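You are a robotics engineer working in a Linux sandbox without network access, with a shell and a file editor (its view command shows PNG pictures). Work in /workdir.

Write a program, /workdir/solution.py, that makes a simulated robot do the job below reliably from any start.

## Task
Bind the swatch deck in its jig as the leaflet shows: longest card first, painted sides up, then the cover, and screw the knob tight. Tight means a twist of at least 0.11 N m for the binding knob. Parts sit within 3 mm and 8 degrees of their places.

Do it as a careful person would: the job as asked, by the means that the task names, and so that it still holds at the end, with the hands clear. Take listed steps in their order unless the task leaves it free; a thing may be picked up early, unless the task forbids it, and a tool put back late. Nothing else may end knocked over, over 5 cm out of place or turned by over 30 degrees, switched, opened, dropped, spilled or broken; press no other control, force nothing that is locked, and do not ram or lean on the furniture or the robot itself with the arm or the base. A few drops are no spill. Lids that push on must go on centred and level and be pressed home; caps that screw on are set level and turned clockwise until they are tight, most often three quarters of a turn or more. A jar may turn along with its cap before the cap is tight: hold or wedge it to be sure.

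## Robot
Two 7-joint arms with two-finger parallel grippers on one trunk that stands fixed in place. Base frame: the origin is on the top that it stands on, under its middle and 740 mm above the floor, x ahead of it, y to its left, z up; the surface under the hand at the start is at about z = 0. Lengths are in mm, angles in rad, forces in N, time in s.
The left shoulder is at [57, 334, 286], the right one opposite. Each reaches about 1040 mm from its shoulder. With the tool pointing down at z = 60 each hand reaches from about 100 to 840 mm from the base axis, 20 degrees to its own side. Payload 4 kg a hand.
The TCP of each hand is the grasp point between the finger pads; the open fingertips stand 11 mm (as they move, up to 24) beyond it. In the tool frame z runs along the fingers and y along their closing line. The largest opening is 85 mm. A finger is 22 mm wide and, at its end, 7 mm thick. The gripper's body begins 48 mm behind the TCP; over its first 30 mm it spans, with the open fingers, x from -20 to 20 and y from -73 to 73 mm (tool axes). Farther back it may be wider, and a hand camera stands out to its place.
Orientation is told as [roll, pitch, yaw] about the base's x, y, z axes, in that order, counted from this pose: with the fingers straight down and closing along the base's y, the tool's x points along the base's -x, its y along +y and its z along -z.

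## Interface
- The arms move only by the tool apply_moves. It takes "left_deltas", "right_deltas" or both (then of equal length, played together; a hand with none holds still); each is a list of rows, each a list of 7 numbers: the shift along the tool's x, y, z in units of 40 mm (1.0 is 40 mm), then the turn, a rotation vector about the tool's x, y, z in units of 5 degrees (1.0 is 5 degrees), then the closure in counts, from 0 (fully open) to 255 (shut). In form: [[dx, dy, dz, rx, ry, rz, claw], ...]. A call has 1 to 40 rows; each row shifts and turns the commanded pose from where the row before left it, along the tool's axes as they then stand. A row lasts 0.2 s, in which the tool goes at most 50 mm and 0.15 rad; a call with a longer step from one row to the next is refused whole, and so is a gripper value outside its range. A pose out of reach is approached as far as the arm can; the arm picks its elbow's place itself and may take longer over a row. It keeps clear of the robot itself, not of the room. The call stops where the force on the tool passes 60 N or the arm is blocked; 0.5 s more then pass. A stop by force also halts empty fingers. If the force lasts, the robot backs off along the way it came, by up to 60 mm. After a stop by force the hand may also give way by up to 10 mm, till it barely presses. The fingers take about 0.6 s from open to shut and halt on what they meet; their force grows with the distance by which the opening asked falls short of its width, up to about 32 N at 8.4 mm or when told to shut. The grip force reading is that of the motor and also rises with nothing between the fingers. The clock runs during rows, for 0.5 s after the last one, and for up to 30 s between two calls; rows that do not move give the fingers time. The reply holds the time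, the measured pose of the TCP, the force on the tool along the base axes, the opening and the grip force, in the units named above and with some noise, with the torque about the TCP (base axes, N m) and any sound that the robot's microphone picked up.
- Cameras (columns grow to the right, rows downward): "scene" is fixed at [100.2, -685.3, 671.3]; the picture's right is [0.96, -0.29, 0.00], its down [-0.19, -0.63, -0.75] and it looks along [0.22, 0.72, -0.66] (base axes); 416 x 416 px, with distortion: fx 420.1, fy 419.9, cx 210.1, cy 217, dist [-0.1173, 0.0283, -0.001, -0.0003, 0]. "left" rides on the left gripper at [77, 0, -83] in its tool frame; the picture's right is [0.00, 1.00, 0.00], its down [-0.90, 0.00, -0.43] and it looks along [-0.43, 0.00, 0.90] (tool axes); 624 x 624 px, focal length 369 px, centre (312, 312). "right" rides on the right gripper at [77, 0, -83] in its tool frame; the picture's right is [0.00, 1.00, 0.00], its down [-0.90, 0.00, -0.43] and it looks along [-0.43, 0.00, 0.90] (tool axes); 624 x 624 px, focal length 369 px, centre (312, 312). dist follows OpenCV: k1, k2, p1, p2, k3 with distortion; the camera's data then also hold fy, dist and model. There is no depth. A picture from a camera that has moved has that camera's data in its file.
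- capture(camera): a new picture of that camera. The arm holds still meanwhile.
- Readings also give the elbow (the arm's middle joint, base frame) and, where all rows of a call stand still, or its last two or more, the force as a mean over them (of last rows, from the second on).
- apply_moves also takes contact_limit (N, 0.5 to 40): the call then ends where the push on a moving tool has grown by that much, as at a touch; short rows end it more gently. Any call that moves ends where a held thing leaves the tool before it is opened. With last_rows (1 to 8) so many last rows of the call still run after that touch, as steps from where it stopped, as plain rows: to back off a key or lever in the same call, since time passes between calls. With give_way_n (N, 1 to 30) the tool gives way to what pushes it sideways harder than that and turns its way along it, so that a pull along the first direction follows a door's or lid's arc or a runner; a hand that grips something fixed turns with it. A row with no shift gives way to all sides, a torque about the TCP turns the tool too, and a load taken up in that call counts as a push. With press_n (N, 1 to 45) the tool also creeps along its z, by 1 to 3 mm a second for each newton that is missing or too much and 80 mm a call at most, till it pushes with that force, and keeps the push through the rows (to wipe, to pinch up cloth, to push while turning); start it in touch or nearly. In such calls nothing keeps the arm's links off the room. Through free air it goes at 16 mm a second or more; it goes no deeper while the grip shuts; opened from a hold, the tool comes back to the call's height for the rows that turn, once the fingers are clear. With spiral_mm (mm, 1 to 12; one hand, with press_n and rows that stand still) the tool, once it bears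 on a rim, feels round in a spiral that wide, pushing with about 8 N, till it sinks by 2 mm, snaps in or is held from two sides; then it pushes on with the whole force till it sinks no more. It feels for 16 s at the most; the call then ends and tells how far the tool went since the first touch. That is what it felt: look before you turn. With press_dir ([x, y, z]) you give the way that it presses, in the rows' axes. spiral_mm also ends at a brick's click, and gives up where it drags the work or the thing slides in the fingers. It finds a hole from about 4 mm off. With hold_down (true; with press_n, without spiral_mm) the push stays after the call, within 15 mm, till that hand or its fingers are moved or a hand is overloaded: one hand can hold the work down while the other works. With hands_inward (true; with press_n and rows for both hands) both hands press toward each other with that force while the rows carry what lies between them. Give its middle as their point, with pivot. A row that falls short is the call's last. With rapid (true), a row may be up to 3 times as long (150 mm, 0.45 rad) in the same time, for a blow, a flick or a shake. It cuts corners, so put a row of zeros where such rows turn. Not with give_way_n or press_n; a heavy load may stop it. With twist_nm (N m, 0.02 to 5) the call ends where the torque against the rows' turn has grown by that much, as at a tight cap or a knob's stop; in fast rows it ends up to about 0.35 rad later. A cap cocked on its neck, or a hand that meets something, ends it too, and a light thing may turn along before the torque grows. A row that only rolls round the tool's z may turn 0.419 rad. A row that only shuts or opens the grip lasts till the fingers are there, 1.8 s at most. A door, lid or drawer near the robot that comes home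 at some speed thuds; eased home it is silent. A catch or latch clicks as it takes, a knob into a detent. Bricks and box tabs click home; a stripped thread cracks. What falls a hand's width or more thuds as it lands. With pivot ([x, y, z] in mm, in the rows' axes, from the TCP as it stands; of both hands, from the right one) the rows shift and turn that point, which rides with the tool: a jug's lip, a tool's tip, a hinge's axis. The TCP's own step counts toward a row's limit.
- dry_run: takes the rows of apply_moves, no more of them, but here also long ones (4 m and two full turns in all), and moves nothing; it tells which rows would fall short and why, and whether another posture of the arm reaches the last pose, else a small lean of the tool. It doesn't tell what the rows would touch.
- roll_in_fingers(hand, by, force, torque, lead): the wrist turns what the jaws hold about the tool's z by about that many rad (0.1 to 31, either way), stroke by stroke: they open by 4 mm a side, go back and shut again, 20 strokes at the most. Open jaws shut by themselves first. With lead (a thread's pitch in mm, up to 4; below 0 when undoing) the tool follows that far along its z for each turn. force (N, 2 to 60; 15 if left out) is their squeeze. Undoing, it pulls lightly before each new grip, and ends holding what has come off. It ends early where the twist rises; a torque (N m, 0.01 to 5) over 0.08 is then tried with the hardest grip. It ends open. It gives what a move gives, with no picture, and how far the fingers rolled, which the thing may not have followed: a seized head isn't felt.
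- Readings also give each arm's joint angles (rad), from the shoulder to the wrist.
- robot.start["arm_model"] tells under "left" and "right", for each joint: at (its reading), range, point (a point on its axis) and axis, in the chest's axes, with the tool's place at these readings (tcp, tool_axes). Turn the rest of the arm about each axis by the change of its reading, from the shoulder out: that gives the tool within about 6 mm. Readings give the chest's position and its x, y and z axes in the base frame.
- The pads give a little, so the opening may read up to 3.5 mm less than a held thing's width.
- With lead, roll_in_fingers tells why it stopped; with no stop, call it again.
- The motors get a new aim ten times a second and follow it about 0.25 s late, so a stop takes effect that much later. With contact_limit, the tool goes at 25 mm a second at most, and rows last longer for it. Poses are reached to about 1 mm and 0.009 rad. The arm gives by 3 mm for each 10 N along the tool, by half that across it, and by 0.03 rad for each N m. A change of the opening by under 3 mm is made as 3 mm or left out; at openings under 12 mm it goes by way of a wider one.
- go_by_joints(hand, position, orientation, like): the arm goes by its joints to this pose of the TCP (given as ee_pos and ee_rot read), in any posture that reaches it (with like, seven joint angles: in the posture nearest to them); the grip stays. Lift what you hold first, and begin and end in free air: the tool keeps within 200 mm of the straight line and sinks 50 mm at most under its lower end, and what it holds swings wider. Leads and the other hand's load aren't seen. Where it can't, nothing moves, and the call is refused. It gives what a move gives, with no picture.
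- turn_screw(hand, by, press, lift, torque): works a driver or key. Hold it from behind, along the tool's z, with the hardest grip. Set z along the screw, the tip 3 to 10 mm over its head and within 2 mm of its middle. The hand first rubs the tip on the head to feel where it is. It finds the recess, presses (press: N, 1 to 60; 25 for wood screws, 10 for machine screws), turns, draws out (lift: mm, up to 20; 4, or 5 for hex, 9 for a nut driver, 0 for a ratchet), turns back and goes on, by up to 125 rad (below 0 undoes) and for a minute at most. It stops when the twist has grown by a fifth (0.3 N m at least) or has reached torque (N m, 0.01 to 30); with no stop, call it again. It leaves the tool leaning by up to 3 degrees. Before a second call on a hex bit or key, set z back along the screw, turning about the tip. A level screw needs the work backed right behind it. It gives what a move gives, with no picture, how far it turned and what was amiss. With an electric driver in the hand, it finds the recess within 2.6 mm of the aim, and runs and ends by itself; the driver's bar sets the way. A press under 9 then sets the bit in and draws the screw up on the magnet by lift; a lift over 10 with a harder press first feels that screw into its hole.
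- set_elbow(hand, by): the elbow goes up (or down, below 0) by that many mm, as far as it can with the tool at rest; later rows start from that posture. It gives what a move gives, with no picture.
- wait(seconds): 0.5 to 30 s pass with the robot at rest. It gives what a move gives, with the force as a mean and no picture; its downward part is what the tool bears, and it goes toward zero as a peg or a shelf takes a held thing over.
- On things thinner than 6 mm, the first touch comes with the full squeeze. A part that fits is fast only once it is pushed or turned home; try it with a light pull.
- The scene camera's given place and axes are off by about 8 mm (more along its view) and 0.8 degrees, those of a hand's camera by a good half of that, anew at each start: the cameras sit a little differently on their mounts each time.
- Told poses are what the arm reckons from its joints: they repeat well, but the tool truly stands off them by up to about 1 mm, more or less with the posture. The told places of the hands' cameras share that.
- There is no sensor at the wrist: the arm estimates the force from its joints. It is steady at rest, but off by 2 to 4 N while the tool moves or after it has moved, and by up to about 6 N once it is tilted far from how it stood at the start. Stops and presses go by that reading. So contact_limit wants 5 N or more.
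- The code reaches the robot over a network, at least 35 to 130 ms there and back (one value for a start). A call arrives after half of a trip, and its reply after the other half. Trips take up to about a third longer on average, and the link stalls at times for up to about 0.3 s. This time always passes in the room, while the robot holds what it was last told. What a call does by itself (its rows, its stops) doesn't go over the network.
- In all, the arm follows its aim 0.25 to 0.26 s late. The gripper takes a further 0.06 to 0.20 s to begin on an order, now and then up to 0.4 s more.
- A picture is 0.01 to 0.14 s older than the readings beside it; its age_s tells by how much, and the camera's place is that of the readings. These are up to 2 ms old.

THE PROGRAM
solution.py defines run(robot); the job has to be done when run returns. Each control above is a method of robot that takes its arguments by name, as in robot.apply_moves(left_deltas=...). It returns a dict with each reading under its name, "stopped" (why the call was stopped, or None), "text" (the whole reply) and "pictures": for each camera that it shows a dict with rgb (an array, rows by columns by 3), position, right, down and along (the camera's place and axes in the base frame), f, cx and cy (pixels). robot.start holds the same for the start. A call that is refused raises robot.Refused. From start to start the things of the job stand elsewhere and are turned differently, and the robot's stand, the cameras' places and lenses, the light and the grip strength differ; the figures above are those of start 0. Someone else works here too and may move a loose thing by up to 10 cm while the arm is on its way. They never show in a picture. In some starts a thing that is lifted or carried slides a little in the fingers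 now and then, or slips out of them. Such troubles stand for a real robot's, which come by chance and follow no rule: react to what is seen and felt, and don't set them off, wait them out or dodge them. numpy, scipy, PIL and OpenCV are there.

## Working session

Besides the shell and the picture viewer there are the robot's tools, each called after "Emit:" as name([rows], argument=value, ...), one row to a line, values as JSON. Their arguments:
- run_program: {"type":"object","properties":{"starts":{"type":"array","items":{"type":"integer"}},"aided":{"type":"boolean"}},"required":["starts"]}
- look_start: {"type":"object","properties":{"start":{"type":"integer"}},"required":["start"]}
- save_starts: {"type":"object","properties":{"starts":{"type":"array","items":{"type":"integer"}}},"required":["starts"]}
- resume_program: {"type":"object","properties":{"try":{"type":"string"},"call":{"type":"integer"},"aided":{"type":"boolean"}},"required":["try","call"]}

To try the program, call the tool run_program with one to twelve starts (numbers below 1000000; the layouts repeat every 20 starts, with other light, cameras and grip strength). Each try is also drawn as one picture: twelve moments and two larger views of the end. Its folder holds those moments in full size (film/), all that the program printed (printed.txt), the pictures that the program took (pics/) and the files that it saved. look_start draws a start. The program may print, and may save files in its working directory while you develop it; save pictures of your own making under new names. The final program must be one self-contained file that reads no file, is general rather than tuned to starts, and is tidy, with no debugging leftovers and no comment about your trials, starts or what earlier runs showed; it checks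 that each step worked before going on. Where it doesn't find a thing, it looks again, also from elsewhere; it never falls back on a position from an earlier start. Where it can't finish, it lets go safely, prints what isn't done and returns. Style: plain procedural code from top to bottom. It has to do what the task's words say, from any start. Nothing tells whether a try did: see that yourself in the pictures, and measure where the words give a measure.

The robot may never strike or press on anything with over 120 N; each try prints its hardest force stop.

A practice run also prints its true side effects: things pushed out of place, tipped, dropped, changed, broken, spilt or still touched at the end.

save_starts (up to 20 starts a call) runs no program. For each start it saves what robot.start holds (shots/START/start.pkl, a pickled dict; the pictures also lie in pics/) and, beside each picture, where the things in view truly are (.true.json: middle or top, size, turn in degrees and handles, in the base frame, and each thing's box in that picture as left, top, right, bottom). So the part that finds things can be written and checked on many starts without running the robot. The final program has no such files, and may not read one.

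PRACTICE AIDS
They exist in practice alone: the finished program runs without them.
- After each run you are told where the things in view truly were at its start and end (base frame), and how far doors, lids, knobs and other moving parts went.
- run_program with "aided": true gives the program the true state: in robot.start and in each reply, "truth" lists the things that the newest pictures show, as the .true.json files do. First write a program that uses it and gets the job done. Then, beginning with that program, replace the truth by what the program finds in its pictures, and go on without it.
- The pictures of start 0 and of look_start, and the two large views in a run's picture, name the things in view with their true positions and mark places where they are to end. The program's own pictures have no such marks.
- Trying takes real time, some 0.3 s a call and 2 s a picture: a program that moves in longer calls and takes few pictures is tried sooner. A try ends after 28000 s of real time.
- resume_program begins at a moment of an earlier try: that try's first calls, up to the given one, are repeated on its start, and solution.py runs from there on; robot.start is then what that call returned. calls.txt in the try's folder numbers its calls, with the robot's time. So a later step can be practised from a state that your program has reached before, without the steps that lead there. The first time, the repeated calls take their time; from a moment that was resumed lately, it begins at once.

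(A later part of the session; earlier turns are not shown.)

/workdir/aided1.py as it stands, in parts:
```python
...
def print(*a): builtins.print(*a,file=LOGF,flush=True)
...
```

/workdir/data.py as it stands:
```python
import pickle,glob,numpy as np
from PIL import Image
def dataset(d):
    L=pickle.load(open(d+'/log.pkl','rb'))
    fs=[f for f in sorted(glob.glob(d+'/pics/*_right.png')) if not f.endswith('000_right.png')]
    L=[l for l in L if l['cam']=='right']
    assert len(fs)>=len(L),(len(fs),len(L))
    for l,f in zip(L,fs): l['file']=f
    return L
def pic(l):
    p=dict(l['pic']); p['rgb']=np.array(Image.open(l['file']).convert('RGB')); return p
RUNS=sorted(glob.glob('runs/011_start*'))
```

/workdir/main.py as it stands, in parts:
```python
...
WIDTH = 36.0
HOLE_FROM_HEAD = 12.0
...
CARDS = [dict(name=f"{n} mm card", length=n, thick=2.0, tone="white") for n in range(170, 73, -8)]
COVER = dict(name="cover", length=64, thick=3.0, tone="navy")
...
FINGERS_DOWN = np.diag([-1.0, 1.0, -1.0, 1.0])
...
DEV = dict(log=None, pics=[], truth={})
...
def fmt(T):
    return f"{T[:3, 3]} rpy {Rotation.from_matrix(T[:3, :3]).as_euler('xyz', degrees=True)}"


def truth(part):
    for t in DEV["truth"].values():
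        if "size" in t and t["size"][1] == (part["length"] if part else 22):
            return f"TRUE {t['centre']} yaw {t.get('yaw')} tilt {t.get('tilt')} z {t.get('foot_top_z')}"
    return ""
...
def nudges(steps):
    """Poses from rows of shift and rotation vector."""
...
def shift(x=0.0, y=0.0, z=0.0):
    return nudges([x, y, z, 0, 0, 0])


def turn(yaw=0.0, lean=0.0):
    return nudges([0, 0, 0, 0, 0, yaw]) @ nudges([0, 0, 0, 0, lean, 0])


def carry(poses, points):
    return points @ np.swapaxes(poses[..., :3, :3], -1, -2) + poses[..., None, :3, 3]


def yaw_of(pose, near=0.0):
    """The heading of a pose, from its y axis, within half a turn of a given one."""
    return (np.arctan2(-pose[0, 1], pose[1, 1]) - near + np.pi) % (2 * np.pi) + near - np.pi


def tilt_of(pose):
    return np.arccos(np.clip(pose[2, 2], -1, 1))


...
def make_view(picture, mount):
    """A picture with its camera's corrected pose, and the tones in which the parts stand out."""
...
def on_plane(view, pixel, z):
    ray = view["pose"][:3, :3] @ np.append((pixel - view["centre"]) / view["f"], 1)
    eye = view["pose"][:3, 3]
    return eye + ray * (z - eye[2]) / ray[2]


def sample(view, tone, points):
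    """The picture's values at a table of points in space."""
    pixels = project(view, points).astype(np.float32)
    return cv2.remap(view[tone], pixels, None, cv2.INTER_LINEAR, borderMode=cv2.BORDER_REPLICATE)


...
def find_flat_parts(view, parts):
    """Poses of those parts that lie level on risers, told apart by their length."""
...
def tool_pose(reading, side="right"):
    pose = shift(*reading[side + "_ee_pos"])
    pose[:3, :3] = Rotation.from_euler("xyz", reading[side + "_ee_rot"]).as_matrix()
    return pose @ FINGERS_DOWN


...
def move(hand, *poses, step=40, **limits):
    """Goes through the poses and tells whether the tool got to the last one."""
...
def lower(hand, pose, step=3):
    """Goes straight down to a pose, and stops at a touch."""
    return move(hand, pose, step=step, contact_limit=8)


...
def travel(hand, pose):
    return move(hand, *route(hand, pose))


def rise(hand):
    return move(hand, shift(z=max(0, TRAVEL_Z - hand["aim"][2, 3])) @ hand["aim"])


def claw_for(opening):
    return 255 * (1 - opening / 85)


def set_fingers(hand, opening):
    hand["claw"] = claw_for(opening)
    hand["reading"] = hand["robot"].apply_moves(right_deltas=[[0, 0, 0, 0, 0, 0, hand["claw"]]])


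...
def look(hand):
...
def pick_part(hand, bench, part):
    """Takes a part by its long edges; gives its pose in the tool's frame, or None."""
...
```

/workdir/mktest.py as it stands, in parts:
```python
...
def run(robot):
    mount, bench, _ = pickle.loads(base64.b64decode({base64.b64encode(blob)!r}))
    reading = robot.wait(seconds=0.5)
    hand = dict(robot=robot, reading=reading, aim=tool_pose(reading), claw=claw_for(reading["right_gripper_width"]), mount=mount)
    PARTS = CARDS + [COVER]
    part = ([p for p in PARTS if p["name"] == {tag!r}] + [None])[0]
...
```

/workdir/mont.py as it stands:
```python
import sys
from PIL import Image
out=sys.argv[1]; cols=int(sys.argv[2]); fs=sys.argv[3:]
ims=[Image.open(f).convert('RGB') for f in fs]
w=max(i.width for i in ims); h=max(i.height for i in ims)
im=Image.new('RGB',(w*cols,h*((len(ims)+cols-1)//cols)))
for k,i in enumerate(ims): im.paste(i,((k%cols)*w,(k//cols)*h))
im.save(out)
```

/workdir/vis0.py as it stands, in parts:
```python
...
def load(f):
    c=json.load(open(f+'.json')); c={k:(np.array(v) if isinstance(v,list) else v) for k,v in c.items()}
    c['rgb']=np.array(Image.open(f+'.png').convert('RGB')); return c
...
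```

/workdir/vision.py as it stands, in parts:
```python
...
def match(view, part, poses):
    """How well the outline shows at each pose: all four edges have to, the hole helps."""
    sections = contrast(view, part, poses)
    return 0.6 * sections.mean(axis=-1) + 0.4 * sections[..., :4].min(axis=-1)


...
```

```bash
cd /workdir && cat > fallvis.py <<'E'
from main import *
def face_points(part):
    x, y = np.mgrid[HOLE_FROM_HEAD - part["length"] + 1:HOLE_FROM_HEAD:2, 1 - WIDTH / 2:WIDTH / 2:2]
    return np.stack([x, y, 0 * x], axis=-1)

def see_face(view, part, pose, blur):
    """The colours on a part's face, at one pixel for two millimetres."""
    return cv2.GaussianBlur(sample(view, "rgb", carry(pose, face_points(part))), (0, 0), blur)

def fit_face(view, part, face, pose):
    """The pose near this one at which the part looks most as it did on its riser, and the share that agrees."""
    middle = shift(HOLE_FROM_HEAD - part["length"] / 2)
    spread = np.array([10, 10, 15, 0.3, 0.2, 0.2])
    def moved(step):
        return pose @ middle @ nudges((step - 1) * spread) @ np.linalg.inv(middle)
    def misfit(step):
        seen = cv2.GaussianBlur(see_face(view, part, moved(step)) , (0, 0), blur)
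        return np.concatenate([(seen * wanted.mean() / seen.mean() - wanted).ravel(), 30 * (step - 1)])
    step = np.ones(6)
    for blur in (2, 1, 0.5):
        wanted = cv2.GaussianBlur(face, (0, 0), blur)
        step = least_squares(misfit, step, diff_step=0.02, loss="cauchy", f_scale=15, max_nfev=25).x
    return moved(step), np.mean(np.abs(misfit(step)[:-6]).reshape(-1, 3).max(axis=1) < 30)

def see_face(view, part, pose):
    return sample(view, "rgb", carry(pose, face_points(part)))

def find_fallen(view, part, face):
    """Likely poses of a part that lies anywhere."""
    guesses = []
    x, y = np.mgrid[-220:220:2, -220:220:2]
    corner = shift(*-face_points(part)[0, 0])
    for z in (12, 45):
        matches = []
        for yaw in np.radians(np.arange(0, 360, 5)):
            plane = shift(*on_plane(view, view["centre"] - [0, 60], z)) @ turn(yaw)
            flat = sample(view, "rgb", carry(plane, np.stack([x, y, 0 * x], axis=-1)))
            error, _, (column, row), _ = cv2.minMaxLoc(1 - cv2.matchTemplate(flat, face, cv2.TM_CCORR_NORMED))
            matches.append((error, plane @ shift(x[row, column], y[row, column]) @ corner))
        guesses.append(min(matches, key=lambda match: match[0]))
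    return guesses
E
cat > t10.py <<'E'
from fallvis import *
import main as M,time,sys
M.note=lambda *a:None
from data import dataset,pic
D=pickle.load(open('drops.pkl','rb')); faces={}
P={p['name']:p for p in CARDS+[COVER]}
res=[]
for r,l,line in D:
    if r not in faces:
        faces[r]={}
        for e in dataset(r)[:3]:
            v=make_view(pic(e),l['mount'])
            for n,p in find_flat_parts(v,CARDS+[COVER]).items(): faces[r][n]=see_face(v,P[n],p)
    part=P[l['tag']]; t=[t for t in l['truth'].values() if 'size' in t and t['size'][1]==part['length']][0]
    if part['name'] not in faces[r]: print('no face'); continue
    face=faces[r][part['name']]; v=make_view(pic(l),l['mount']); t0=time.time()
    s=f"{r[-2:]} {l['tag'][:5]} tilt {t['tilt']:2d}"
    for e,g in find_fallen(v,part,face):
        p,share=fit_face(v,part,face,g)
        c=(p@shift(12-part['length']/2,0,-part['thick']/2))[:3,3]
        s+=f" | {e*1000:3.0f} sh {share:.2f} d{(c-t['centre']).round(1)} t {np.degrees(tilt_of(p)):.0f} y{np.degrees(yaw_of(p))-t['yaw']-90:.0f}"
        res.append((r,l['tag'],share,p))
    print(s,'%.1fs'%(time.time()-t0))
pickle.dump((faces,res),open('faces.pkl','wb'))
E
python3 t10.py
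```

```text
25 154 m tilt  1 |   3 sh 1.00 d[-2.2  0.7  1.4] t 3 y1 |  11 sh 1.00 d[-2.1  0.6  1.3] t 3 y1 1.1s
25 130 m tilt 15 |   4 sh 0.94 d[-2.9  1.8  0.4] t 27 y5 |  15 sh 0.94 d[-4.6  1.5  2. ] t 26 y7 1.2s
25 82 mm tilt 15 |   7 sh 0.81 d[-12.5  -4.6 -25.6] t 18 y5 |   8 sh 0.54 d[35.  87.3 40.3] t 17 y3 1.1s
26 162 m tilt  0 |   4 sh 0.99 d[0.9 1.1 0.2] t 3 y-1 |  17 sh 0.71 d[ 5.2 23.9 45.9] t 34 y27 1.1s
26 138 m tilt  0 |   2 sh 1.00 d[1.9 0.1 2.2] t 6 y-1 |  15 sh 1.00 d[ 1.8 -0.1  1.5] t 11 y0 1.1s
26 114 m tilt 21 |   5 sh 1.00 d[-0.1  0.6  0.4] t 18 y-0 |  16 sh 0.45 d[-111.1 -268.1   29.1] t 0 y-45 1.0s
26 90 mm tilt 17 |   4 sh 1.00 d[-0.1  0.7  1.5] t 17 y-0 |  17 sh 0.97 d[ 0.2  0.8 -0.1] t 28 y-3 1.0s
26 cover tilt 16 |  21 sh 0.99 d[-0.3  1.7 -5.1] t 18 y1 |  41 sh 0.64 d[-105.7  -87.6   33.3] t 11 y178 1.1s
27 162 m tilt  0 |   2 sh 1.00 d[-0.6 -1.7  0.5] t 2 y-0 |  12 sh 1.00 d[-0.1 -1.8 -0.3] t 1 y-0 1.0s
27 138 m tilt 14 |   7 sh 0.99 d[ 2.8 -1.3 -5.1] t 6 y-1 |   6 sh 0.99 d[ 2.3 -1.2 -4.8] t 7 y-1 1.1s
27 114 m tilt  0 |   3 sh 1.00 d[ 1.  -1.  -0.4] t 5 y-0 |  16 sh 0.98 d[ 2.  -0.8  3.9] t 20 y3 1.1s
27 90 mm tilt 35 |  11 sh 0.53 d[ -79.9 -210.9   14.9] t 55 y-19 |  13 sh 0.51 d[ -38.5 -171.7   59.2] t 58 y-15 1.1s
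27 cover tilt  0 |  12 sh 0.99 d[ 1.3 -0.9 -7. ] t 11 y0 |  41 sh 0.85 d[ 81.4 201.3  27.1] t 5 y-1 1.1s
28 162 m tilt 21 |   3 sh 0.99 d[ 1.5  0.2 -2.1] t 14 y0 |  12 sh 0.99 d[-1.   0.9  2.9] t 19 y-1 1.2s
28 114 m tilt 14 |   4 sh 0.99 d[ 1.1  0.2 -3.3] t 11 y-0 |   2 sh 0.99 d[ 1.2  0.2 -3.2] t 10 y-0 1.1s
28 90 mm tilt 13 |   2 sh 0.95 d[-2.1 -0.3 -0. ] t 15 y0 |  12 sh 0.99 d[-0.9 -0.4  1. ] t 14 y0 1.1s
28 cover tilt  0 |  11 sh 1.00 d[ 0.6  0.3 -6.5] t 5 y-0 |  34 sh 0.58 d[-45.9  93.   16.8] t 4 y181 1.1s
29 170 m tilt 18 |   4 sh 0.98 d[-0.8  0.5 -0.7] t 8 y-0 |  18 sh 0.81 d[-8.7 -2.8 28.2] t 21 y-1 1.2s
29 146 m tilt 17 |   3 sh 0.99 d[-0.4 -0.1  0.9] t 16 y-1 |  14 sh 0.99 d[-0.6 -0.   1.2] t 17 y-1 1.2s
29 122 m tilt 13 |   8 sh 0.92 d[ -3.3   0.  -16.8] t 12 y-0 |  10 sh 0.98 d[-1.1  0.4  5.2] t 19 y-2 1.2s
29 98 mm tilt  0 |   4 sh 1.00 d[0.3 0.3 0.6] t 6 y-0 |  14 sh 0.93 d[-0.   0.8 14.1] t 14 y-0 1.1s
29 74 mm tilt  0 |   0 sh 1.00 d[ 1.   0.  -0.9] t 2 y-0 |   2 sh 0.76 d[110.7 -29.   22.9] t 1 y-12 1.1s
```

```bash
cd /workdir && python3 mont.py m.png 2 runs/018_start25/pics/277_right.png runs/018_start27/pics/322_right.png
```

```text
(no output)
```

View /workdir/m.png

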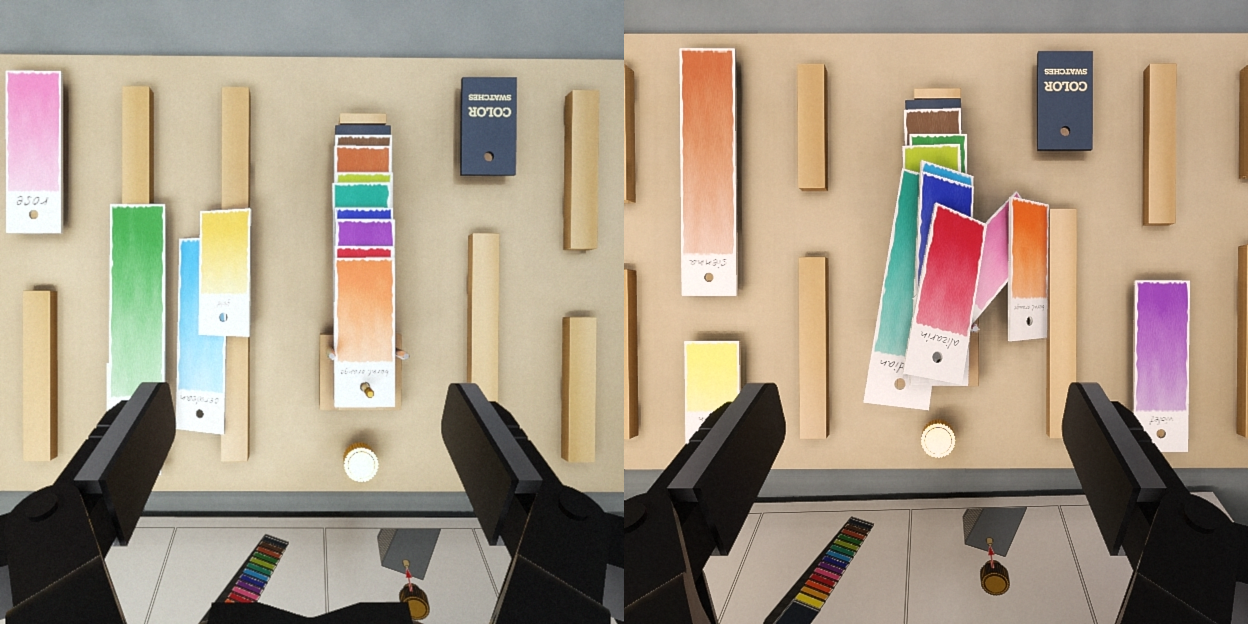

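```bash
cd /workdir
cat > snip.py <<'E'
for part,y,back in ((CARDS[7],-130,0),(CARDS[0],-270,1.5),(COVER,150,0)):
    held=pick_part(hand,bench,part)
    spot=bench["jig"]@shift(78,y,6+part["thick"])@turn(-np.pi/2)@shift(part["length"]/2-12)
    if part is CARDS[7]: spot=bench["jig"]@shift(76,y,8)@turn(-np.pi/2)@shift(part["length"]/2-12)
    rest=shift(z=6.5)@spot@np.linalg.inv(held)
    travel(hand,shift(z=20)@rest); lower(hand,rest); set_fingers(hand,50); rise(hand); look(hand)
    print(part["name"],truth(part))
    t=[t for t in DEV["truth"].values() if "size" in t and t["size"][1]==part["length"]][0]
    c=np.array(t["centre"])
    start=shift(c[0],c[1],6+22.2)@turn(np.radians(t["yaw"]+90))@FINGERS_DOWN
    hand["claw"]=claw_for(42)
    travel(hand,shift(z=20)@start)
    lower(hand,shift(z=-3)@start,step=2)
    print(fmt(hand["aim"]),hand["reading"]["right_wrist_force"],hand["reading"]["right_gripper_width"])
    if back: move(hand,shift(z=back)@hand["aim"]); print(hand["reading"]["right_ee_pos"],hand["reading"]["right_wrist_force"])
    set_fingers(hand,0)
    print(hand["reading"]["right_ee_pos"],hand["reading"]["right_wrist_force"],hand["reading"]["right_gripper_width"],hand["reading"]["right_grasp_force"])
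    rise(hand); look(hand)
    print(truth(part),hand["reading"]["right_gripper_width"])
    move(hand,shift(y=100)@hand["aim"],hand["aim"]); look(hand)
    print(truth(part),hand["reading"]["right_gripper_width"])
    lower(hand,shift(z=2)@start); set_fingers(hand,50); rise(hand)
E
ls runs/*/states.pkl; python3 mktest.py 018_start25 "170 mm card" snip.py
```

```text
runs/018_start25/states.pkl
runs/018_start26/states.pkl
runs/018_start27/states.pkl
runs/018_start28/states.pkl
runs/018_start29/states.pkl
call ['23']
```

Emit:
resume_program(try="018_start25", call=23, aided=true)

```text
start 25: the program crashed; ended at 37 s after 2 calls; force stops 0; side effects: none; picture: runs/024_start25/film.png
truly, at the start (base frame, mm): umber swatch card middle [404.0, 27.0, 15.0], turned -90.0 degrees; sienna swatch card middle [304.0, -207.0, 15.0], turned -90.0 degrees; sap swatch card middle [412.0, -339.0, 15.0], turned -90.0 degrees; leaf swatch card middle [416.0, 159.0, 15.0], turned -90.0 degrees; viridian swatch card middle [420.0, -141.0, 15.0], turned -90.0 degrees; cerulean swatch card middle [424.0, -273.0, 15.0], turned -90.0 degrees; ultramarine swatch card middle [284.0, 93.0, 15.0], turned -90.0 degrees; violet swatch card middle [432.0, 93.0, 15.0], turned -90.0 degrees; rose swatch card middle [276.0, -273.0, 15.0], turned -90.0 degrees; alizarin swatch card middle [272.0, -141.0, 15.0], turned -90.0 degrees; burnt orange swatch card middle [268.0, 159.0, 15.0], turned -90.0 degrees; gold swatch card middle [264.0, -339.0, 15.0], turned -90.0 degrees; lemon swatch card middle [452.0, -207.0, 15.0], turned -90.0 degrees; deck cover middle [257.0, 27.0, 16.0], turned -90.0 degrees; binding knob middle [479.0, -57.0, 15.0], turned 90.0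 degrees; swatch leaflet middle [620.0, -80.0, 133.0], turned -90.0 degrees
truly, at the end (base frame, mm): umber swatch card middle [404.0, 27.0, 15.0], turned -90.0 degrees; sienna swatch card middle [304.0, -207.0, 15.0], turned -90.0 degrees; sap swatch card middle [412.0, -339.0, 15.0], turned -90.0 degrees; leaf swatch card middle [416.0, 159.0, 15.0], turned -90.0 degrees; viridian swatch card middle [420.0, -141.0, 15.0], turned -90.0 degrees; cerulean swatch card middle [424.0, -273.0, 15.0], turned -90.0 degrees; ultramarine swatch card middle [284.0, 93.0, 15.0], turned -90.0 degrees; violet swatch card middle [432.0, 93.0, 15.0], turned -90.0 degrees; rose swatch card middle [276.0, -273.0, 15.0], turned -90.0 degrees; alizarin swatch card middle [272.0, -141.0, 15.0], turned -90.0 degrees; burnt orange swatch card middle [268.0, 159.0, 15.0], turned -90.0 degrees; gold swatch card middle [264.0, -339.0, 15.0], turned -90.0 degrees; lemon swatch card middle [452.0, -207.0, 15.0], turned -90.0 degrees; deck cover middle [257.0, 27.0, 16.0], turned -90.0 degrees; binding knob middle [479.0, -57.0, 15.0], turned 90.0 degrees; swatch leaflet middle [620.0, -80.0, 133.0], turned -90.0 degrees
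Traceback (most recent call last):
  File "solution.py", line 878, in run
    held=pick_part(hand,bench,part)
  File "solution.py", line 588, in pick_part
    grasp = plan_grasp(hand, part, place)
  File "solution.py", line 540, in plan_grasp
    if reachable(hand, *route(hand, grasp)):
       ~~~~~~~~~^^^^^^^^^^^^^^^^^^^^^^^^^^^
  File "solution.py", line 421, in reachable
    return len(rows) <= 40 and "fall short" not in hand["robot"].dry_run(right_deltas=rows)["text"]
                                                   ~~~~~~~~~~~~~~~~~~~~~^^^^^^^^^^^^^^^^^^^
Refused: -0.30000000000001026 is not a number from 0 to 255
```

```bash
cd /workdir && sed -i 's/claw=claw_for(reading\["right_gripper_width"\]), mount=mount/claw=max(0,claw_for(reading["right_gripper_width"])), mount=mount/' mktest.py && python3 mktest.py 018_start25 "170 mm card" snip.py
```

```text
call ['23']
```

Emit:
resume_program(try="018_start25", call=23, aided=true)

```text
start 25: the program ran to its end; ended at 146 s after 80 calls; force stops 0; side effects: none; picture: runs/025_start25/film.png
truly, at the start (base frame, mm): umber swatch card middle [404.0, 27.0, 15.0], turned -90.0 degrees; sienna swatch card middle [304.0, -207.0, 15.0], turned -90.0 degrees; sap swatch card middle [412.0, -339.0, 15.0], turned -90.0 degrees; leaf swatch card middle [416.0, 159.0, 15.0], turned -90.0 degrees; viridian swatch card middle [420.0, -141.0, 15.0], turned -90.0 degrees; cerulean swatch card middle [424.0, -273.0, 15.0], turned -90.0 degrees; ultramarine swatch card middle [284.0, 93.0, 15.0], turned -90.0 degrees; violet swatch card middle [432.0, 93.0, 15.0], turned -90.0 degrees; rose swatch card middle [276.0, -273.0, 15.0], turned -90.0 degrees; alizarin swatch card middle [272.0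, -141.0, 15.0], turned -90.0 degrees; burnt orange swatch card middle [268.0, 159.0, 15.0], turned -90.0 degrees; gold swatch card middle [264.0, -339.0, 15.0], turned -90.0 degrees; lemon swatch card middle [452.0, -207.0, 15.0], turned -90.0 degrees; deck cover middle [257.0, 27.0, 16.0], turned -90.0 degrees; binding knob middle [479.0, -57.0, 15.0], turned 90.0 degrees; swatch leaflet middle [620.0, -80.0, 133.0], turned -90.0 degrees
truly, at the end (base frame, mm): umber swatch card middle [504.0, -327.0, 7.0], turned 180.0 degrees; sienna swatch card middle [299.0, -208.0, 15.0], turned -90.0 degrees; sap swatch card middle [389.0, -342.0, 15.0], turned -89.0 degrees; leaf swatch card middle [411.0, 158.0, 15.0], turned -90.0 degrees; viridian swatch card middle [415.0, -142.0, 15.0], turned -90.0 degrees; cerulean swatch card middle [419.0, -274.0, 15.0], turned -90.0 degrees; ultramarine swatch card middle [279.0, 92.0, 15.0], turned -90.0 degrees; violet swatch card middle [508.0, -188.0, 5.0], turned 178.0 degrees; rose swatch card middle [271.0, -274.0, 15.0], turned -90.0 degrees; alizarin swatch card middle [267.0, -142.0, 15.0], turned -90.0 degrees; burnt orange swatch card middle [263.0, 158.0, 15.0], turned -90.0 degrees; gold swatch card middle [259.0, -340.0, 15.0], turned -90.0 degrees; lemon swatch card middle [425.0, -202.0, 15.0], turned -92.0 degrees; deck cover middle [497.0, 93.0, 8.0], turned -179.0 degrees; binding knob middle [473.0, -58.0, 15.0], turned 90.0 degrees; swatch leaflet middle [630.0, -80.0, 133.0], turned -90.0 degrees
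114 mm card TRUE [500.0, -187.0, 10.0] yaw 180.0 tilt 31 z [0.0, 20.0]
[ 500.7 -187.6   37.7] rpy [-180.     -0.11   89.7 ] [0.8, 0.7, 2.1] 42.8
[500.5, -187.5, 37.2] [1.8, 0.1, -0.7] 0.0 28.7
TRUE [511.0, -188.0, 6.0] yaw 180.0 tilt 14 z [0.0, 11.0] 0.0
TRUE [511.0, -188.0, 6.0] yaw 180.0 tilt 14 z [0.0, 11.0] 0.0
170 mm card TRUE [504.0, -328.0, 10.0] yaw 180.0 tilt 25 z [0.0, 21.0]
[ 503.8 -327.8   37.7] rpy [-179.71    0.     89.82] [0.2, -0.7, 1.7] 42.8
[503.2, -327.7, 38.6] [1.0, -0.7, 0.1]
[503.2, -327.7, 38.5] [0.4, -1.0, 0.5] 0.0 30.2
TRUE [508.0, -328.0, 7.0] yaw 179.0 tilt 14 z [1.0, 13.0] 0.0
TRUE [508.0, -328.0, 7.0] yaw 179.0 tilt 14 z [1.0, 13.0] 0.0
cover TRUE [501.0, 93.0, 8.0] yaw -180.0 tilt 0 z [6.0, 9.0]
[500.5  92.7  35.8] rpy [-179.83    0.     89.99] [0.5, -1.4, 1.2] 42.8
[500.8, 92.9, 35.0] [-0.2, -0.8, 0.4] 0.0 31.7
TRUE [501.0, 93.0, 8.0] yaw -180.0 tilt 0 z [6.0, 9.0] 0.0
TRUE [501.0, 93.0, 8.0] yaw -180.0 tilt 0 z [6.0, 9.0] 0.0
```

```bash
cd /workdir && python3 mont.py m.png 2 $(ls runs/018_start25/pics/*_right.png | sed -n 2p) $(ls runs/023_start32/pics/*_right.png | tail -2 | head -1)
```

```text
(no output)
```

View /workdir/m.png

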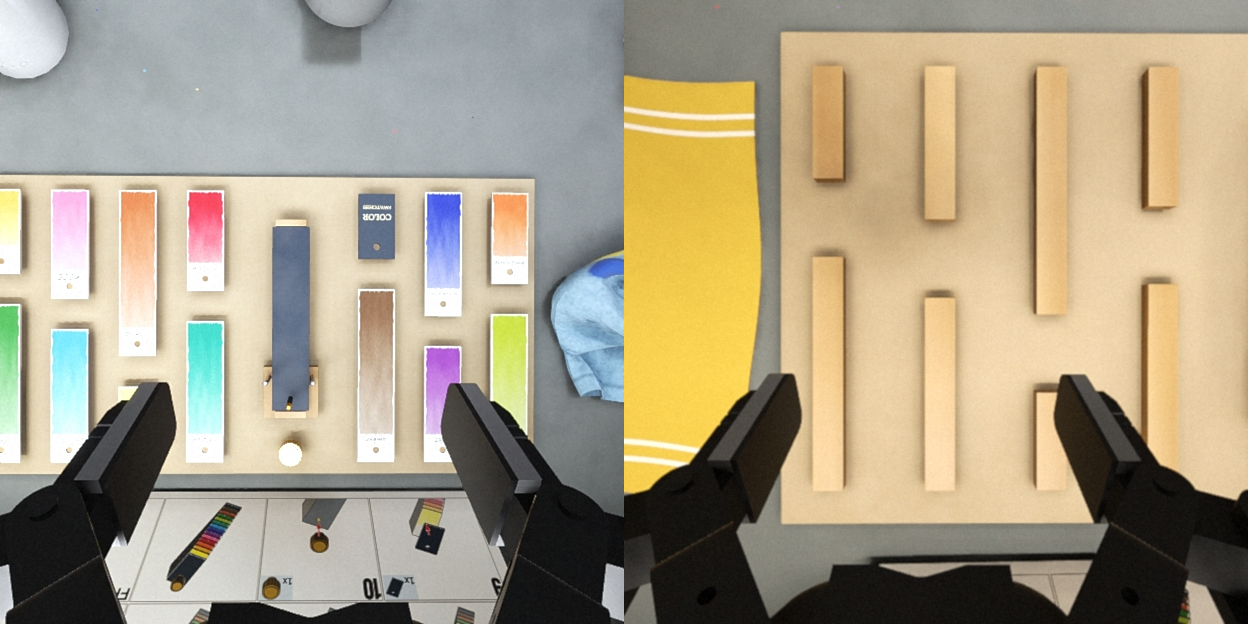

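```bash
cd /workdir && cat > snip.py <<'E'
for part,y,back in ((CARDS[7],-100,0),(CARDS[0],-270,1.5),(COVER,50,0)):
    held=pick_part(hand,bench,part)
    spot=bench["jig"]@shift(-255,y,part["thick"])@turn(-np.pi/2)@shift(part["length"]/2-12)
    rest=shift(z=6.5)@spot@np.linalg.inv(held)
    travel(hand,shift(z=20)@rest); lower(hand,rest); set_fingers(hand,50); rise(hand); look(hand)
    print(part["name"],truth(part))
    t=[t for t in DEV["truth"].values() if "size" in t and t["size"][1]==part["length"]][0]
    c=np.array(t["centre"])
    start=shift(c[0],c[1],22.2)@turn(np.radians(t["yaw"]%360-270))@FINGERS_DOWN
    hand["claw"]=claw_for(42)
    travel(hand,shift(z=20)@start)
    lower(hand,shift(z=-3)@start,step=2)
    print(fmt(hand["aim"]),hand["reading"]["right_wrist_force"],hand["reading"]["right_gripper_width"])
    if back: move(hand,shift(z=back)@hand["aim"]); print(hand["reading"]["right_ee_pos"],hand["reading"]["right_wrist_force"])
    set_fingers(hand,0)
    print(hand["reading"]["right_ee_pos"],hand["reading"]["right_wrist_force"],hand["reading"]["right_gripper_width"],hand["reading"]["right_grasp_force"])
    rise(hand); look(hand)
    print(truth(part),hand["reading"]["right_gripper_width"])
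    move(hand,shift(y=100)@hand["aim"],hand["aim"]); look(hand)
    print(truth(part),hand["reading"]["right_gripper_width"])
    lower(hand,shift(z=2)@start); set_fingers(hand,50); rise(hand)
E
python3 mktest.py 018_start25 "170 mm card" snip.py
```

```text
call ['23']
```

Emit:
resume_program(try="018_start25", call=23, aided=true)

```text
start 25: the program ran to its end; ended at 137 s after 81 calls; force stops 0; side effects: none; picture: runs/026_start25/film.png
truly, at the start (base frame, mm): umber swatch card middle [404.0, 27.0, 15.0], turned -90.0 degrees; sienna swatch card middle [304.0, -207.0, 15.0], turned -90.0 degrees; sap swatch card middle [412.0, -339.0, 15.0], turned -90.0 degrees; leaf swatch card middle [416.0, 159.0, 15.0], turned -90.0 degrees; viridian swatch card middle [420.0, -141.0, 15.0], turned -90.0 degrees; cerulean swatch card middle [424.0, -273.0, 15.0], turned -90.0 degrees; ultramarine swatch card middle [284.0, 93.0, 15.0], turned -90.0 degrees; violet swatch card middle [432.0, 93.0, 15.0], turned -90.0 degrees; rose swatch card middle [276.0, -273.0, 15.0], turned -90.0 degrees; alizarin swatch card middle [272.0, -141.0, 15.0], turned -90.0 degrees; burnt orange swatch card middle [268.0, 159.0, 15.0], turned -90.0 degrees; gold swatch card middle [264.0, -339.0, 15.0], turned -90.0 degrees; lemon swatch card middle [452.0, -207.0, 15.0], turned -90.0 degrees; deck cover middle [257.0, 27.0, 16.0], turned -90.0 degrees; binding knob middle [479.0, -57.0, 15.0], turned 90.0 degrees; swatch leaflet middle [620.0, -80.0, 133.0], turned -90.0 degrees
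truly, at the end (base frame, mm): umber swatch card middle [235.0, -234.0, 17.0], turned -156.0 degrees; sienna swatch card middle [304.0, -207.0, 15.0], turned -90.0 degrees; sap swatch card middle [412.0, -339.0, 15.0], turned -90.0 degrees; leaf swatch card middle [416.0, 159.0, 15.0], turned -90.0 degrees; viridian swatch card middle [420.0, -141.0, 15.0], turned -90.0 degrees; cerulean swatch card middle [424.0, -273.0, 15.0], turned -90.0 degrees; ultramarine swatch card middle [284.0, 93.0, 15.0], turned -90.0 degrees; violet swatch card middle [170.0, -154.0, 1.0], turned -179.0 degrees; rose swatch card middle [276.0, -273.0, 15.0], turned -90.0 degrees; alizarin swatch card middle [272.0, -141.0, 15.0], turned -90.0 degrees; burnt orange swatch card middle [268.0, 159.0, 15.0], turned -90.0 degrees; gold swatch card middle [264.0, -339.0, 15.0], turned -90.0 degrees; lemon swatch card middle [452.0, -207.0, 15.0], turned -90.0 degrees; deck cover middle [169.0, -9.0, 2.0], turned 179.0 degrees; binding knob middle [479.0, -57.0, 15.0], turned 90.0 degrees; deck back middle [348.0, -57.0, 37.0], turned -90.0 degrees
114 mm card TRUE [170.0, -154.0, 1.0] yaw -179.0 tilt 0 z [0.0, 2.0]
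[ 172.2 -151.4   71. ] rpy [-179.83    0.69   90.68] [0.1, -2.1, -0.6] 42.5
[172.2, -151.4, 71.0] [0.2, -2.1, -0.6] 0.0 32.5
TRUE [170.0, -154.0, 1.0] yaw -179.0 tilt 0 z [0.0, 2.0] 0.0
TRUE [170.0, -154.0, 1.0] yaw -179.0 tilt 0 z [0.0, 2.0] 0.0
170 mm card TRUE [235.0, -234.0, 17.0] yaw -156.0 tilt 0 z [16.0, 18.0]
[ 237.6 -232.9   88.4] rpy [-179.2     0.29  114.11] [0.0, -0.7, 0.0] 42.5
[237.5, -233.2, 90.0] [-0.2, 0.1, -0.1]
[237.7, -233.2, 90.0] [0.5, -0.3, -0.7] 0.0 30.3
TRUE [235.0, -234.0, 17.0] yaw -156.0 tilt 0 z [16.0, 18.0] 0.0
TRUE [235.0, -234.0, 17.0] yaw -156.0 tilt 0 z [16.0, 18.0] 0.0
cover TRUE [169.0, -8.0, 2.0] yaw 179.0 tilt 0 z [0.0, 3.0]
[169.   -8.6  22.1] rpy [180.     0.17  89.07] [-1.1, -0.9, 1.4] 42.5
[169.5, -8.1, 23.0] [-0.5, -1.1, 2.8] 36.0 37.7
TRUE [170.0, -9.0, 73.0] yaw 179.0 tilt 0 z [72.0, 75.0] 36.0
TRUE [169.0, -9.0, 73.0] yaw 179.0 tilt 0 z [72.0, 75.0] 36.0
```

```bash
cd /workdir && python3 - <<'E'
s=open('snip.py').read()
s=s.replace("((CARDS[7],-100,0),(CARDS[0],-270,1.5),(COVER,50,0))","((CARDS[7],50,0),(CARDS[0],210,0.8))")
open('snip.py','w').write(s)
E
python3 mktest.py 018_start25 "170 mm card" snip.py
```

```text
call ['23']
```

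Emit:
resume_program(try="018_start25", call=23, aided=true)

```text
start 25: the program ran to its end; ended at 113 s after 54 calls; force stops 0; side effects: none; picture: runs/027_start25/film.png
truly, at the start (base frame, mm): umber swatch card middle [404.0, 27.0, 15.0], turned -90.0 degrees; sienna swatch card middle [304.0, -207.0, 15.0], turned -90.0 degrees; sap swatch card middle [412.0, -339.0, 15.0], turned -90.0 degrees; leaf swatch card middle [416.0, 159.0, 15.0], turned -90.0 degrees; viridian swatch card middle [420.0, -141.0, 15.0], turned -90.0 degrees; cerulean swatch card middle [424.0, -273.0, 15.0], turned -90.0 degrees; ultramarine swatch card middle [284.0, 93.0, 15.0], turned -90.0 degrees; violet swatch card middle [432.0, 93.0, 15.0], turned -90.0 degrees; rose swatch card middle [276.0, -273.0, 15.0], turned -90.0 degrees; alizarin swatch card middle [272.0, -141.0, 15.0], turned -90.0 degrees; burnt orange swatch card middle [268.0, 159.0, 15.0], turned -90.0 degrees; gold swatch card middle [264.0, -339.0, 15.0], turned -90.0 degrees; lemon swatch card middle [452.0, -207.0, 15.0], turned -90.0 degrees; deck cover middle [257.0, 27.0, 16.0], turned -90.0 degrees; binding knob middle [479.0, -57.0, 15.0], turned 90.0 degrees; swatch leaflet middle [620.0, -80.0, 133.0], turned -90.0 degrees
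truly, at the end (base frame, mm): umber swatch card middle [170.0, 153.0, 1.0], turned 180.0 degrees; sienna swatch card middle [304.0, -207.0, 15.0], turned -90.0 degrees; sap swatch card middle [412.0, -339.0, 15.0], turned -90.0 degrees; leaf swatch card middle [416.0, 159.0, 15.0], turned -90.0 degrees; viridian swatch card middle [420.0, -141.0, 15.0], turned -90.0 degrees; cerulean swatch card middle [424.0, -273.0, 15.0], turned -90.0 degrees; ultramarine swatch card middle [284.0, 93.0, 15.0], turned -90.0 degrees; violet swatch card middle [172.0, -8.0, 1.0], turned -180.0 degrees; rose swatch card middle [276.0, -273.0, 15.0], turned -90.0 degrees; alizarin swatch card middle [272.0, -141.0, 15.0], turned -90.0 degrees; burnt orange swatch card middle [268.0, 159.0, 15.0], turned -90.0 degrees; gold swatch card middle [264.0, -339.0, 15.0], turned -90.0 degrees; lemon swatch card middle [452.0, -207.0, 15.0], turned -90.0 degrees; deck cover middle [257.0, 27.0, 16.0], turned -90.0 degrees; binding knob middle [479.0, -57.0, 15.0], turned 90.0 degrees; blue t-shirt middle [334.0, 325.0, 24.0], its own corners (two of the hem, then the upper outer ends) [[341.0, 295.0, 1.0], [353.0, 317.0, 1.0], [310.0, 374.0, 1.0], [414.0, 309.0, 7.0]], the middle of its top edge [273.0, 324.0, 10.0], 23% lying open
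114 mm card TRUE [170.0, -8.0, 1.0] yaw 180.0 tilt 0 z [0.0, 2.0]
[170.   -8.6  21.9] rpy [180.     0.29  90.1 ] [-0.1, -0.9, 0.3] 42.5
[171.0, -7.2, 25.4] [0.0, -1.2, 8.2] 0.0 30.5
TRUE [172.0, -8.0, 1.0] yaw -180.0 tilt 0 z [0.0, 2.0] 0.0
TRUE [172.0, -8.0, 1.0] yaw -180.0 tilt 0 z [0.0, 2.0] 0.0
170 mm card TRUE [169.0, 153.0, 1.0] yaw 180.0 tilt 0 z [0.0, 2.0]
[169.1  153.08  19.72] rpy [180.     0.    89.96] [-0.7, -3.2, 7.1] 42.5
[169.5, 153.4, 21.8] [-0.6, -2.5, 5.2]
[168.4, 155.0, 25.3] [-1.5, -1.0, 11.0] 0.0 29.4
TRUE [170.0, 153.0, 1.0] yaw 180.0 tilt 0 z [0.0, 2.0] 0.0
TRUE [170.0, 153.0, 1.0] yaw 180.0 tilt 0 z [0.0, 2.0] 0.0
```

```bash
cd /workdir && cat > snip.py <<'E'
part=CARDS[7]; y=100
held=pick_part(hand,bench,part)
spot=bench["jig"]@shift(-255,y,part["thick"])@turn(-np.pi/2)@shift(part["length"]/2-12)
rest=shift(z=6.5)@spot@np.linalg.inv(held)
travel(hand,shift(z=20)@rest); lower(hand,rest); set_fingers(hand,50); rise(hand); look(hand)
for press,to,lean in ((15,0,0),(8,33,0),(15,33,0),(25,33,0),(8,33,0.3),(15,0,0.3),(3,33,0)):
    look(hand)
    t=[t for t in DEV["truth"].values() if "size" in t and t["size"][1]==part["length"]][0]
    c=np.array(t["centre"])
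    start=shift(c[0],c[1],11*np.sin(lean))@turn(np.radians(t["yaw"]%360-270),lean)@FINGERS_DOWN@shift(z=-22.2)
    hand["claw"]=claw_for(42)
    travel(hand,shift(z=20)@start)
    move(hand,shift(z=1)@start)
    r=robot.apply_moves(right_deltas=[[0,0,0,0,0,0,claw_for(42)]]*4+[[0,0,0,0,0,0,claw_for(to)]]*5,press_n=press)
    hand.update(reading=r,aim=tool_pose(r),claw=claw_for(to))
    print(press,to,lean,"z0 %.1f"%start[2,3],r["right_ee_pos"],r["right_wrist_force"],r["right_gripper_width"],r["right_grasp_force"],r["stopped"])
    rise(hand); look(hand)
    print("   ",truth(part),hand["reading"]["right_gripper_width"])
    move(hand,shift(y=100)@hand["aim"],hand["aim"]); look(hand)
    print("   ",truth(part),hand["reading"]["right_gripper_width"])
    move(hand,shift(z=3)@start); set_fingers(hand,50); rise(hand)
E
python3 mktest.py 018_start25 "170 mm card" snip.py
```

```text
call ['23']
```

Emit:
resume_program(try="018_start25", call=23, aided=true)

```text
start 25: the program ran to its end; ended at 162 s after 113 calls; force stops 0; side effects: none; picture: runs/028_start25/film.png
truly, at the start (base frame, mm): umber swatch card middle [404.0, 27.0, 15.0], turned -90.0 degrees; sienna swatch card middle [304.0, -207.0, 15.0], turned -90.0 degrees; sap swatch card middle [412.0, -339.0, 15.0], turned -90.0 degrees; leaf swatch card middle [416.0, 159.0, 15.0], turned -90.0 degrees; viridian swatch card middle [420.0, -141.0, 15.0], turned -90.0 degrees; cerulean swatch card middle [424.0, -273.0, 15.0], turned -90.0 degrees; ultramarine swatch card middle [284.0, 93.0, 15.0], turned -90.0 degrees; violet swatch card middle [432.0, 93.0, 15.0], turned -90.0 degrees; rose swatch card middle [276.0, -273.0, 15.0], turned -90.0 degrees; alizarin swatch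 card middle [272.0, -141.0, 15.0], turned -90.0 degrees; burnt orange swatch card middle [268.0, 159.0, 15.0], turned -90.0 degrees; gold swatch card middle [264.0, -339.0, 15.0], turned -90.0 degrees; lemon swatch card middle [452.0, -207.0, 15.0], turned -90.0 degrees; deck cover middle [257.0, 27.0, 16.0], turned -90.0 degrees; binding knob middle [479.0, -57.0, 15.0], turned 90.0 degrees; swatch leaflet middle [620.0, -80.0, 133.0], turned -90.0 degrees
truly, at the end (base frame, mm): umber swatch card middle [404.0, 27.0, 15.0], turned -90.0 degrees; sienna swatch card middle [304.0, -207.0, 15.0], turned -90.0 degrees; sap swatch card middle [412.0, -339.0, 15.0], turned -90.0 degrees; leaf swatch card middle [416.0, 159.0, 15.0], turned -90.0 degrees; viridian swatch card middle [420.0, -141.0, 15.0], turned -90.0 degrees; cerulean swatch card middle [424.0, -273.0, 15.0], turned -90.0 degrees; ultramarine swatch card middle [284.0, 93.0, 15.0], turned -90.0 degrees; violet swatch card middle [170.0, 42.0, 1.0], turned -180.0 degrees; rose swatch card middle [276.0, -273.0, 15.0], turned -90.0 degrees; alizarin swatch card middle [272.0, -141.0, 15.0], turned -90.0 degrees; burnt orange swatch card middle [268.0, 159.0, 15.0], turned -90.0 degrees; gold swatch card middle [264.0, -339.0, 15.0], turned -90.0 degrees; lemon swatch card middle [452.0, -207.0, 15.0], turned -90.0 degrees; deck cover middle [257.0, 27.0, 16.0], turned -90.0 degrees; binding knob middle [479.0, -57.0, 15.0], turned 90.0 degrees; deck back middle [348.0, -57.0, 37.0], turned -90.0 degrees
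15 0 0 z0 22.2 [169.6, 44.5, 25.3] [-1.5, 0.4, 14.4] 0.0 2.2 None
    TRUE [169.0, 42.0, 1.0] yaw 180.0 tilt 0 z [0.0, 2.0] 0.0
    TRUE [169.0, 42.0, 1.0] yaw 180.0 tilt 0 z [0.0, 2.0] 0.0
8 33 0 z0 22.2 [169.4, 42.8, 25.0] [-0.1, -2.5, 7.4] 29.5 1.4 None
    TRUE [169.0, 42.0, 1.0] yaw -180.0 tilt 0 z [0.0, 2.0] 33.1
    TRUE [169.0, 42.0, 1.0] yaw -180.0 tilt 0 z [0.0, 2.0] 33.1
15 33 0 z0 22.2 [169.1, 44.2, 24.8] [-0.7, -2.1, 15.8] 32.0 4.9 None
    TRUE [169.0, 43.0, 1.0] yaw 180.0 tilt 0 z [0.0, 2.0] 33.7
    TRUE [169.0, 43.0, 1.0] yaw 180.0 tilt 0 z [0.0, 2.0] 33.7
25 33 0 z0 22.2 [170.0, 43.9, 24.5] [2.0, -4.7, 22.9] 31.1 7.1 None
    TRUE [171.0, 43.0, 1.0] yaw 180.0 tilt 0 z [0.0, 2.0] 32.8
    TRUE [171.0, 43.0, 1.0] yaw 180.0 tilt 0 z [0.0, 2.0] 32.8
8 33 0.3 z0 24.5 [171.6, 37.6, 24.9] [-1.2, -3.1, 7.9] 36.0 18.9 None
    TRUE [171.0, 43.0, 69.0] yaw 180.0 tilt 0 z [68.0, 70.0] 36.0
    TRUE [171.0, 43.0, 68.0] yaw 180.0 tilt 0 z [67.0, 69.0] 36.0
15 0 0.3 z0 24.5 [170.8, 36.2, 24.9] [-1.6, -4.8, 15.7] 36.0 37.8 None
    TRUE [171.0, 43.0, 66.0] yaw -180.0 tilt 0 z [65.0, 67.0] 36.0
    TRUE [171.0, 43.0, 66.0] yaw -180.0 tilt 0 z [65.0, 67.0] 36.0
3 33 0 z0 22.2 [170.5, 42.3, 24.7] [-1.1, -2.1, 2.8] 32.4 1.2 None
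    TRUE [171.0, 41.0, 1.0] yaw -180.0 tilt 0 z [0.0, 2.0] 32.4
    TRUE [171.0, 41.0, 1.0] yaw -180.0 tilt 0 z [0.0, 2.0] 32.4
```

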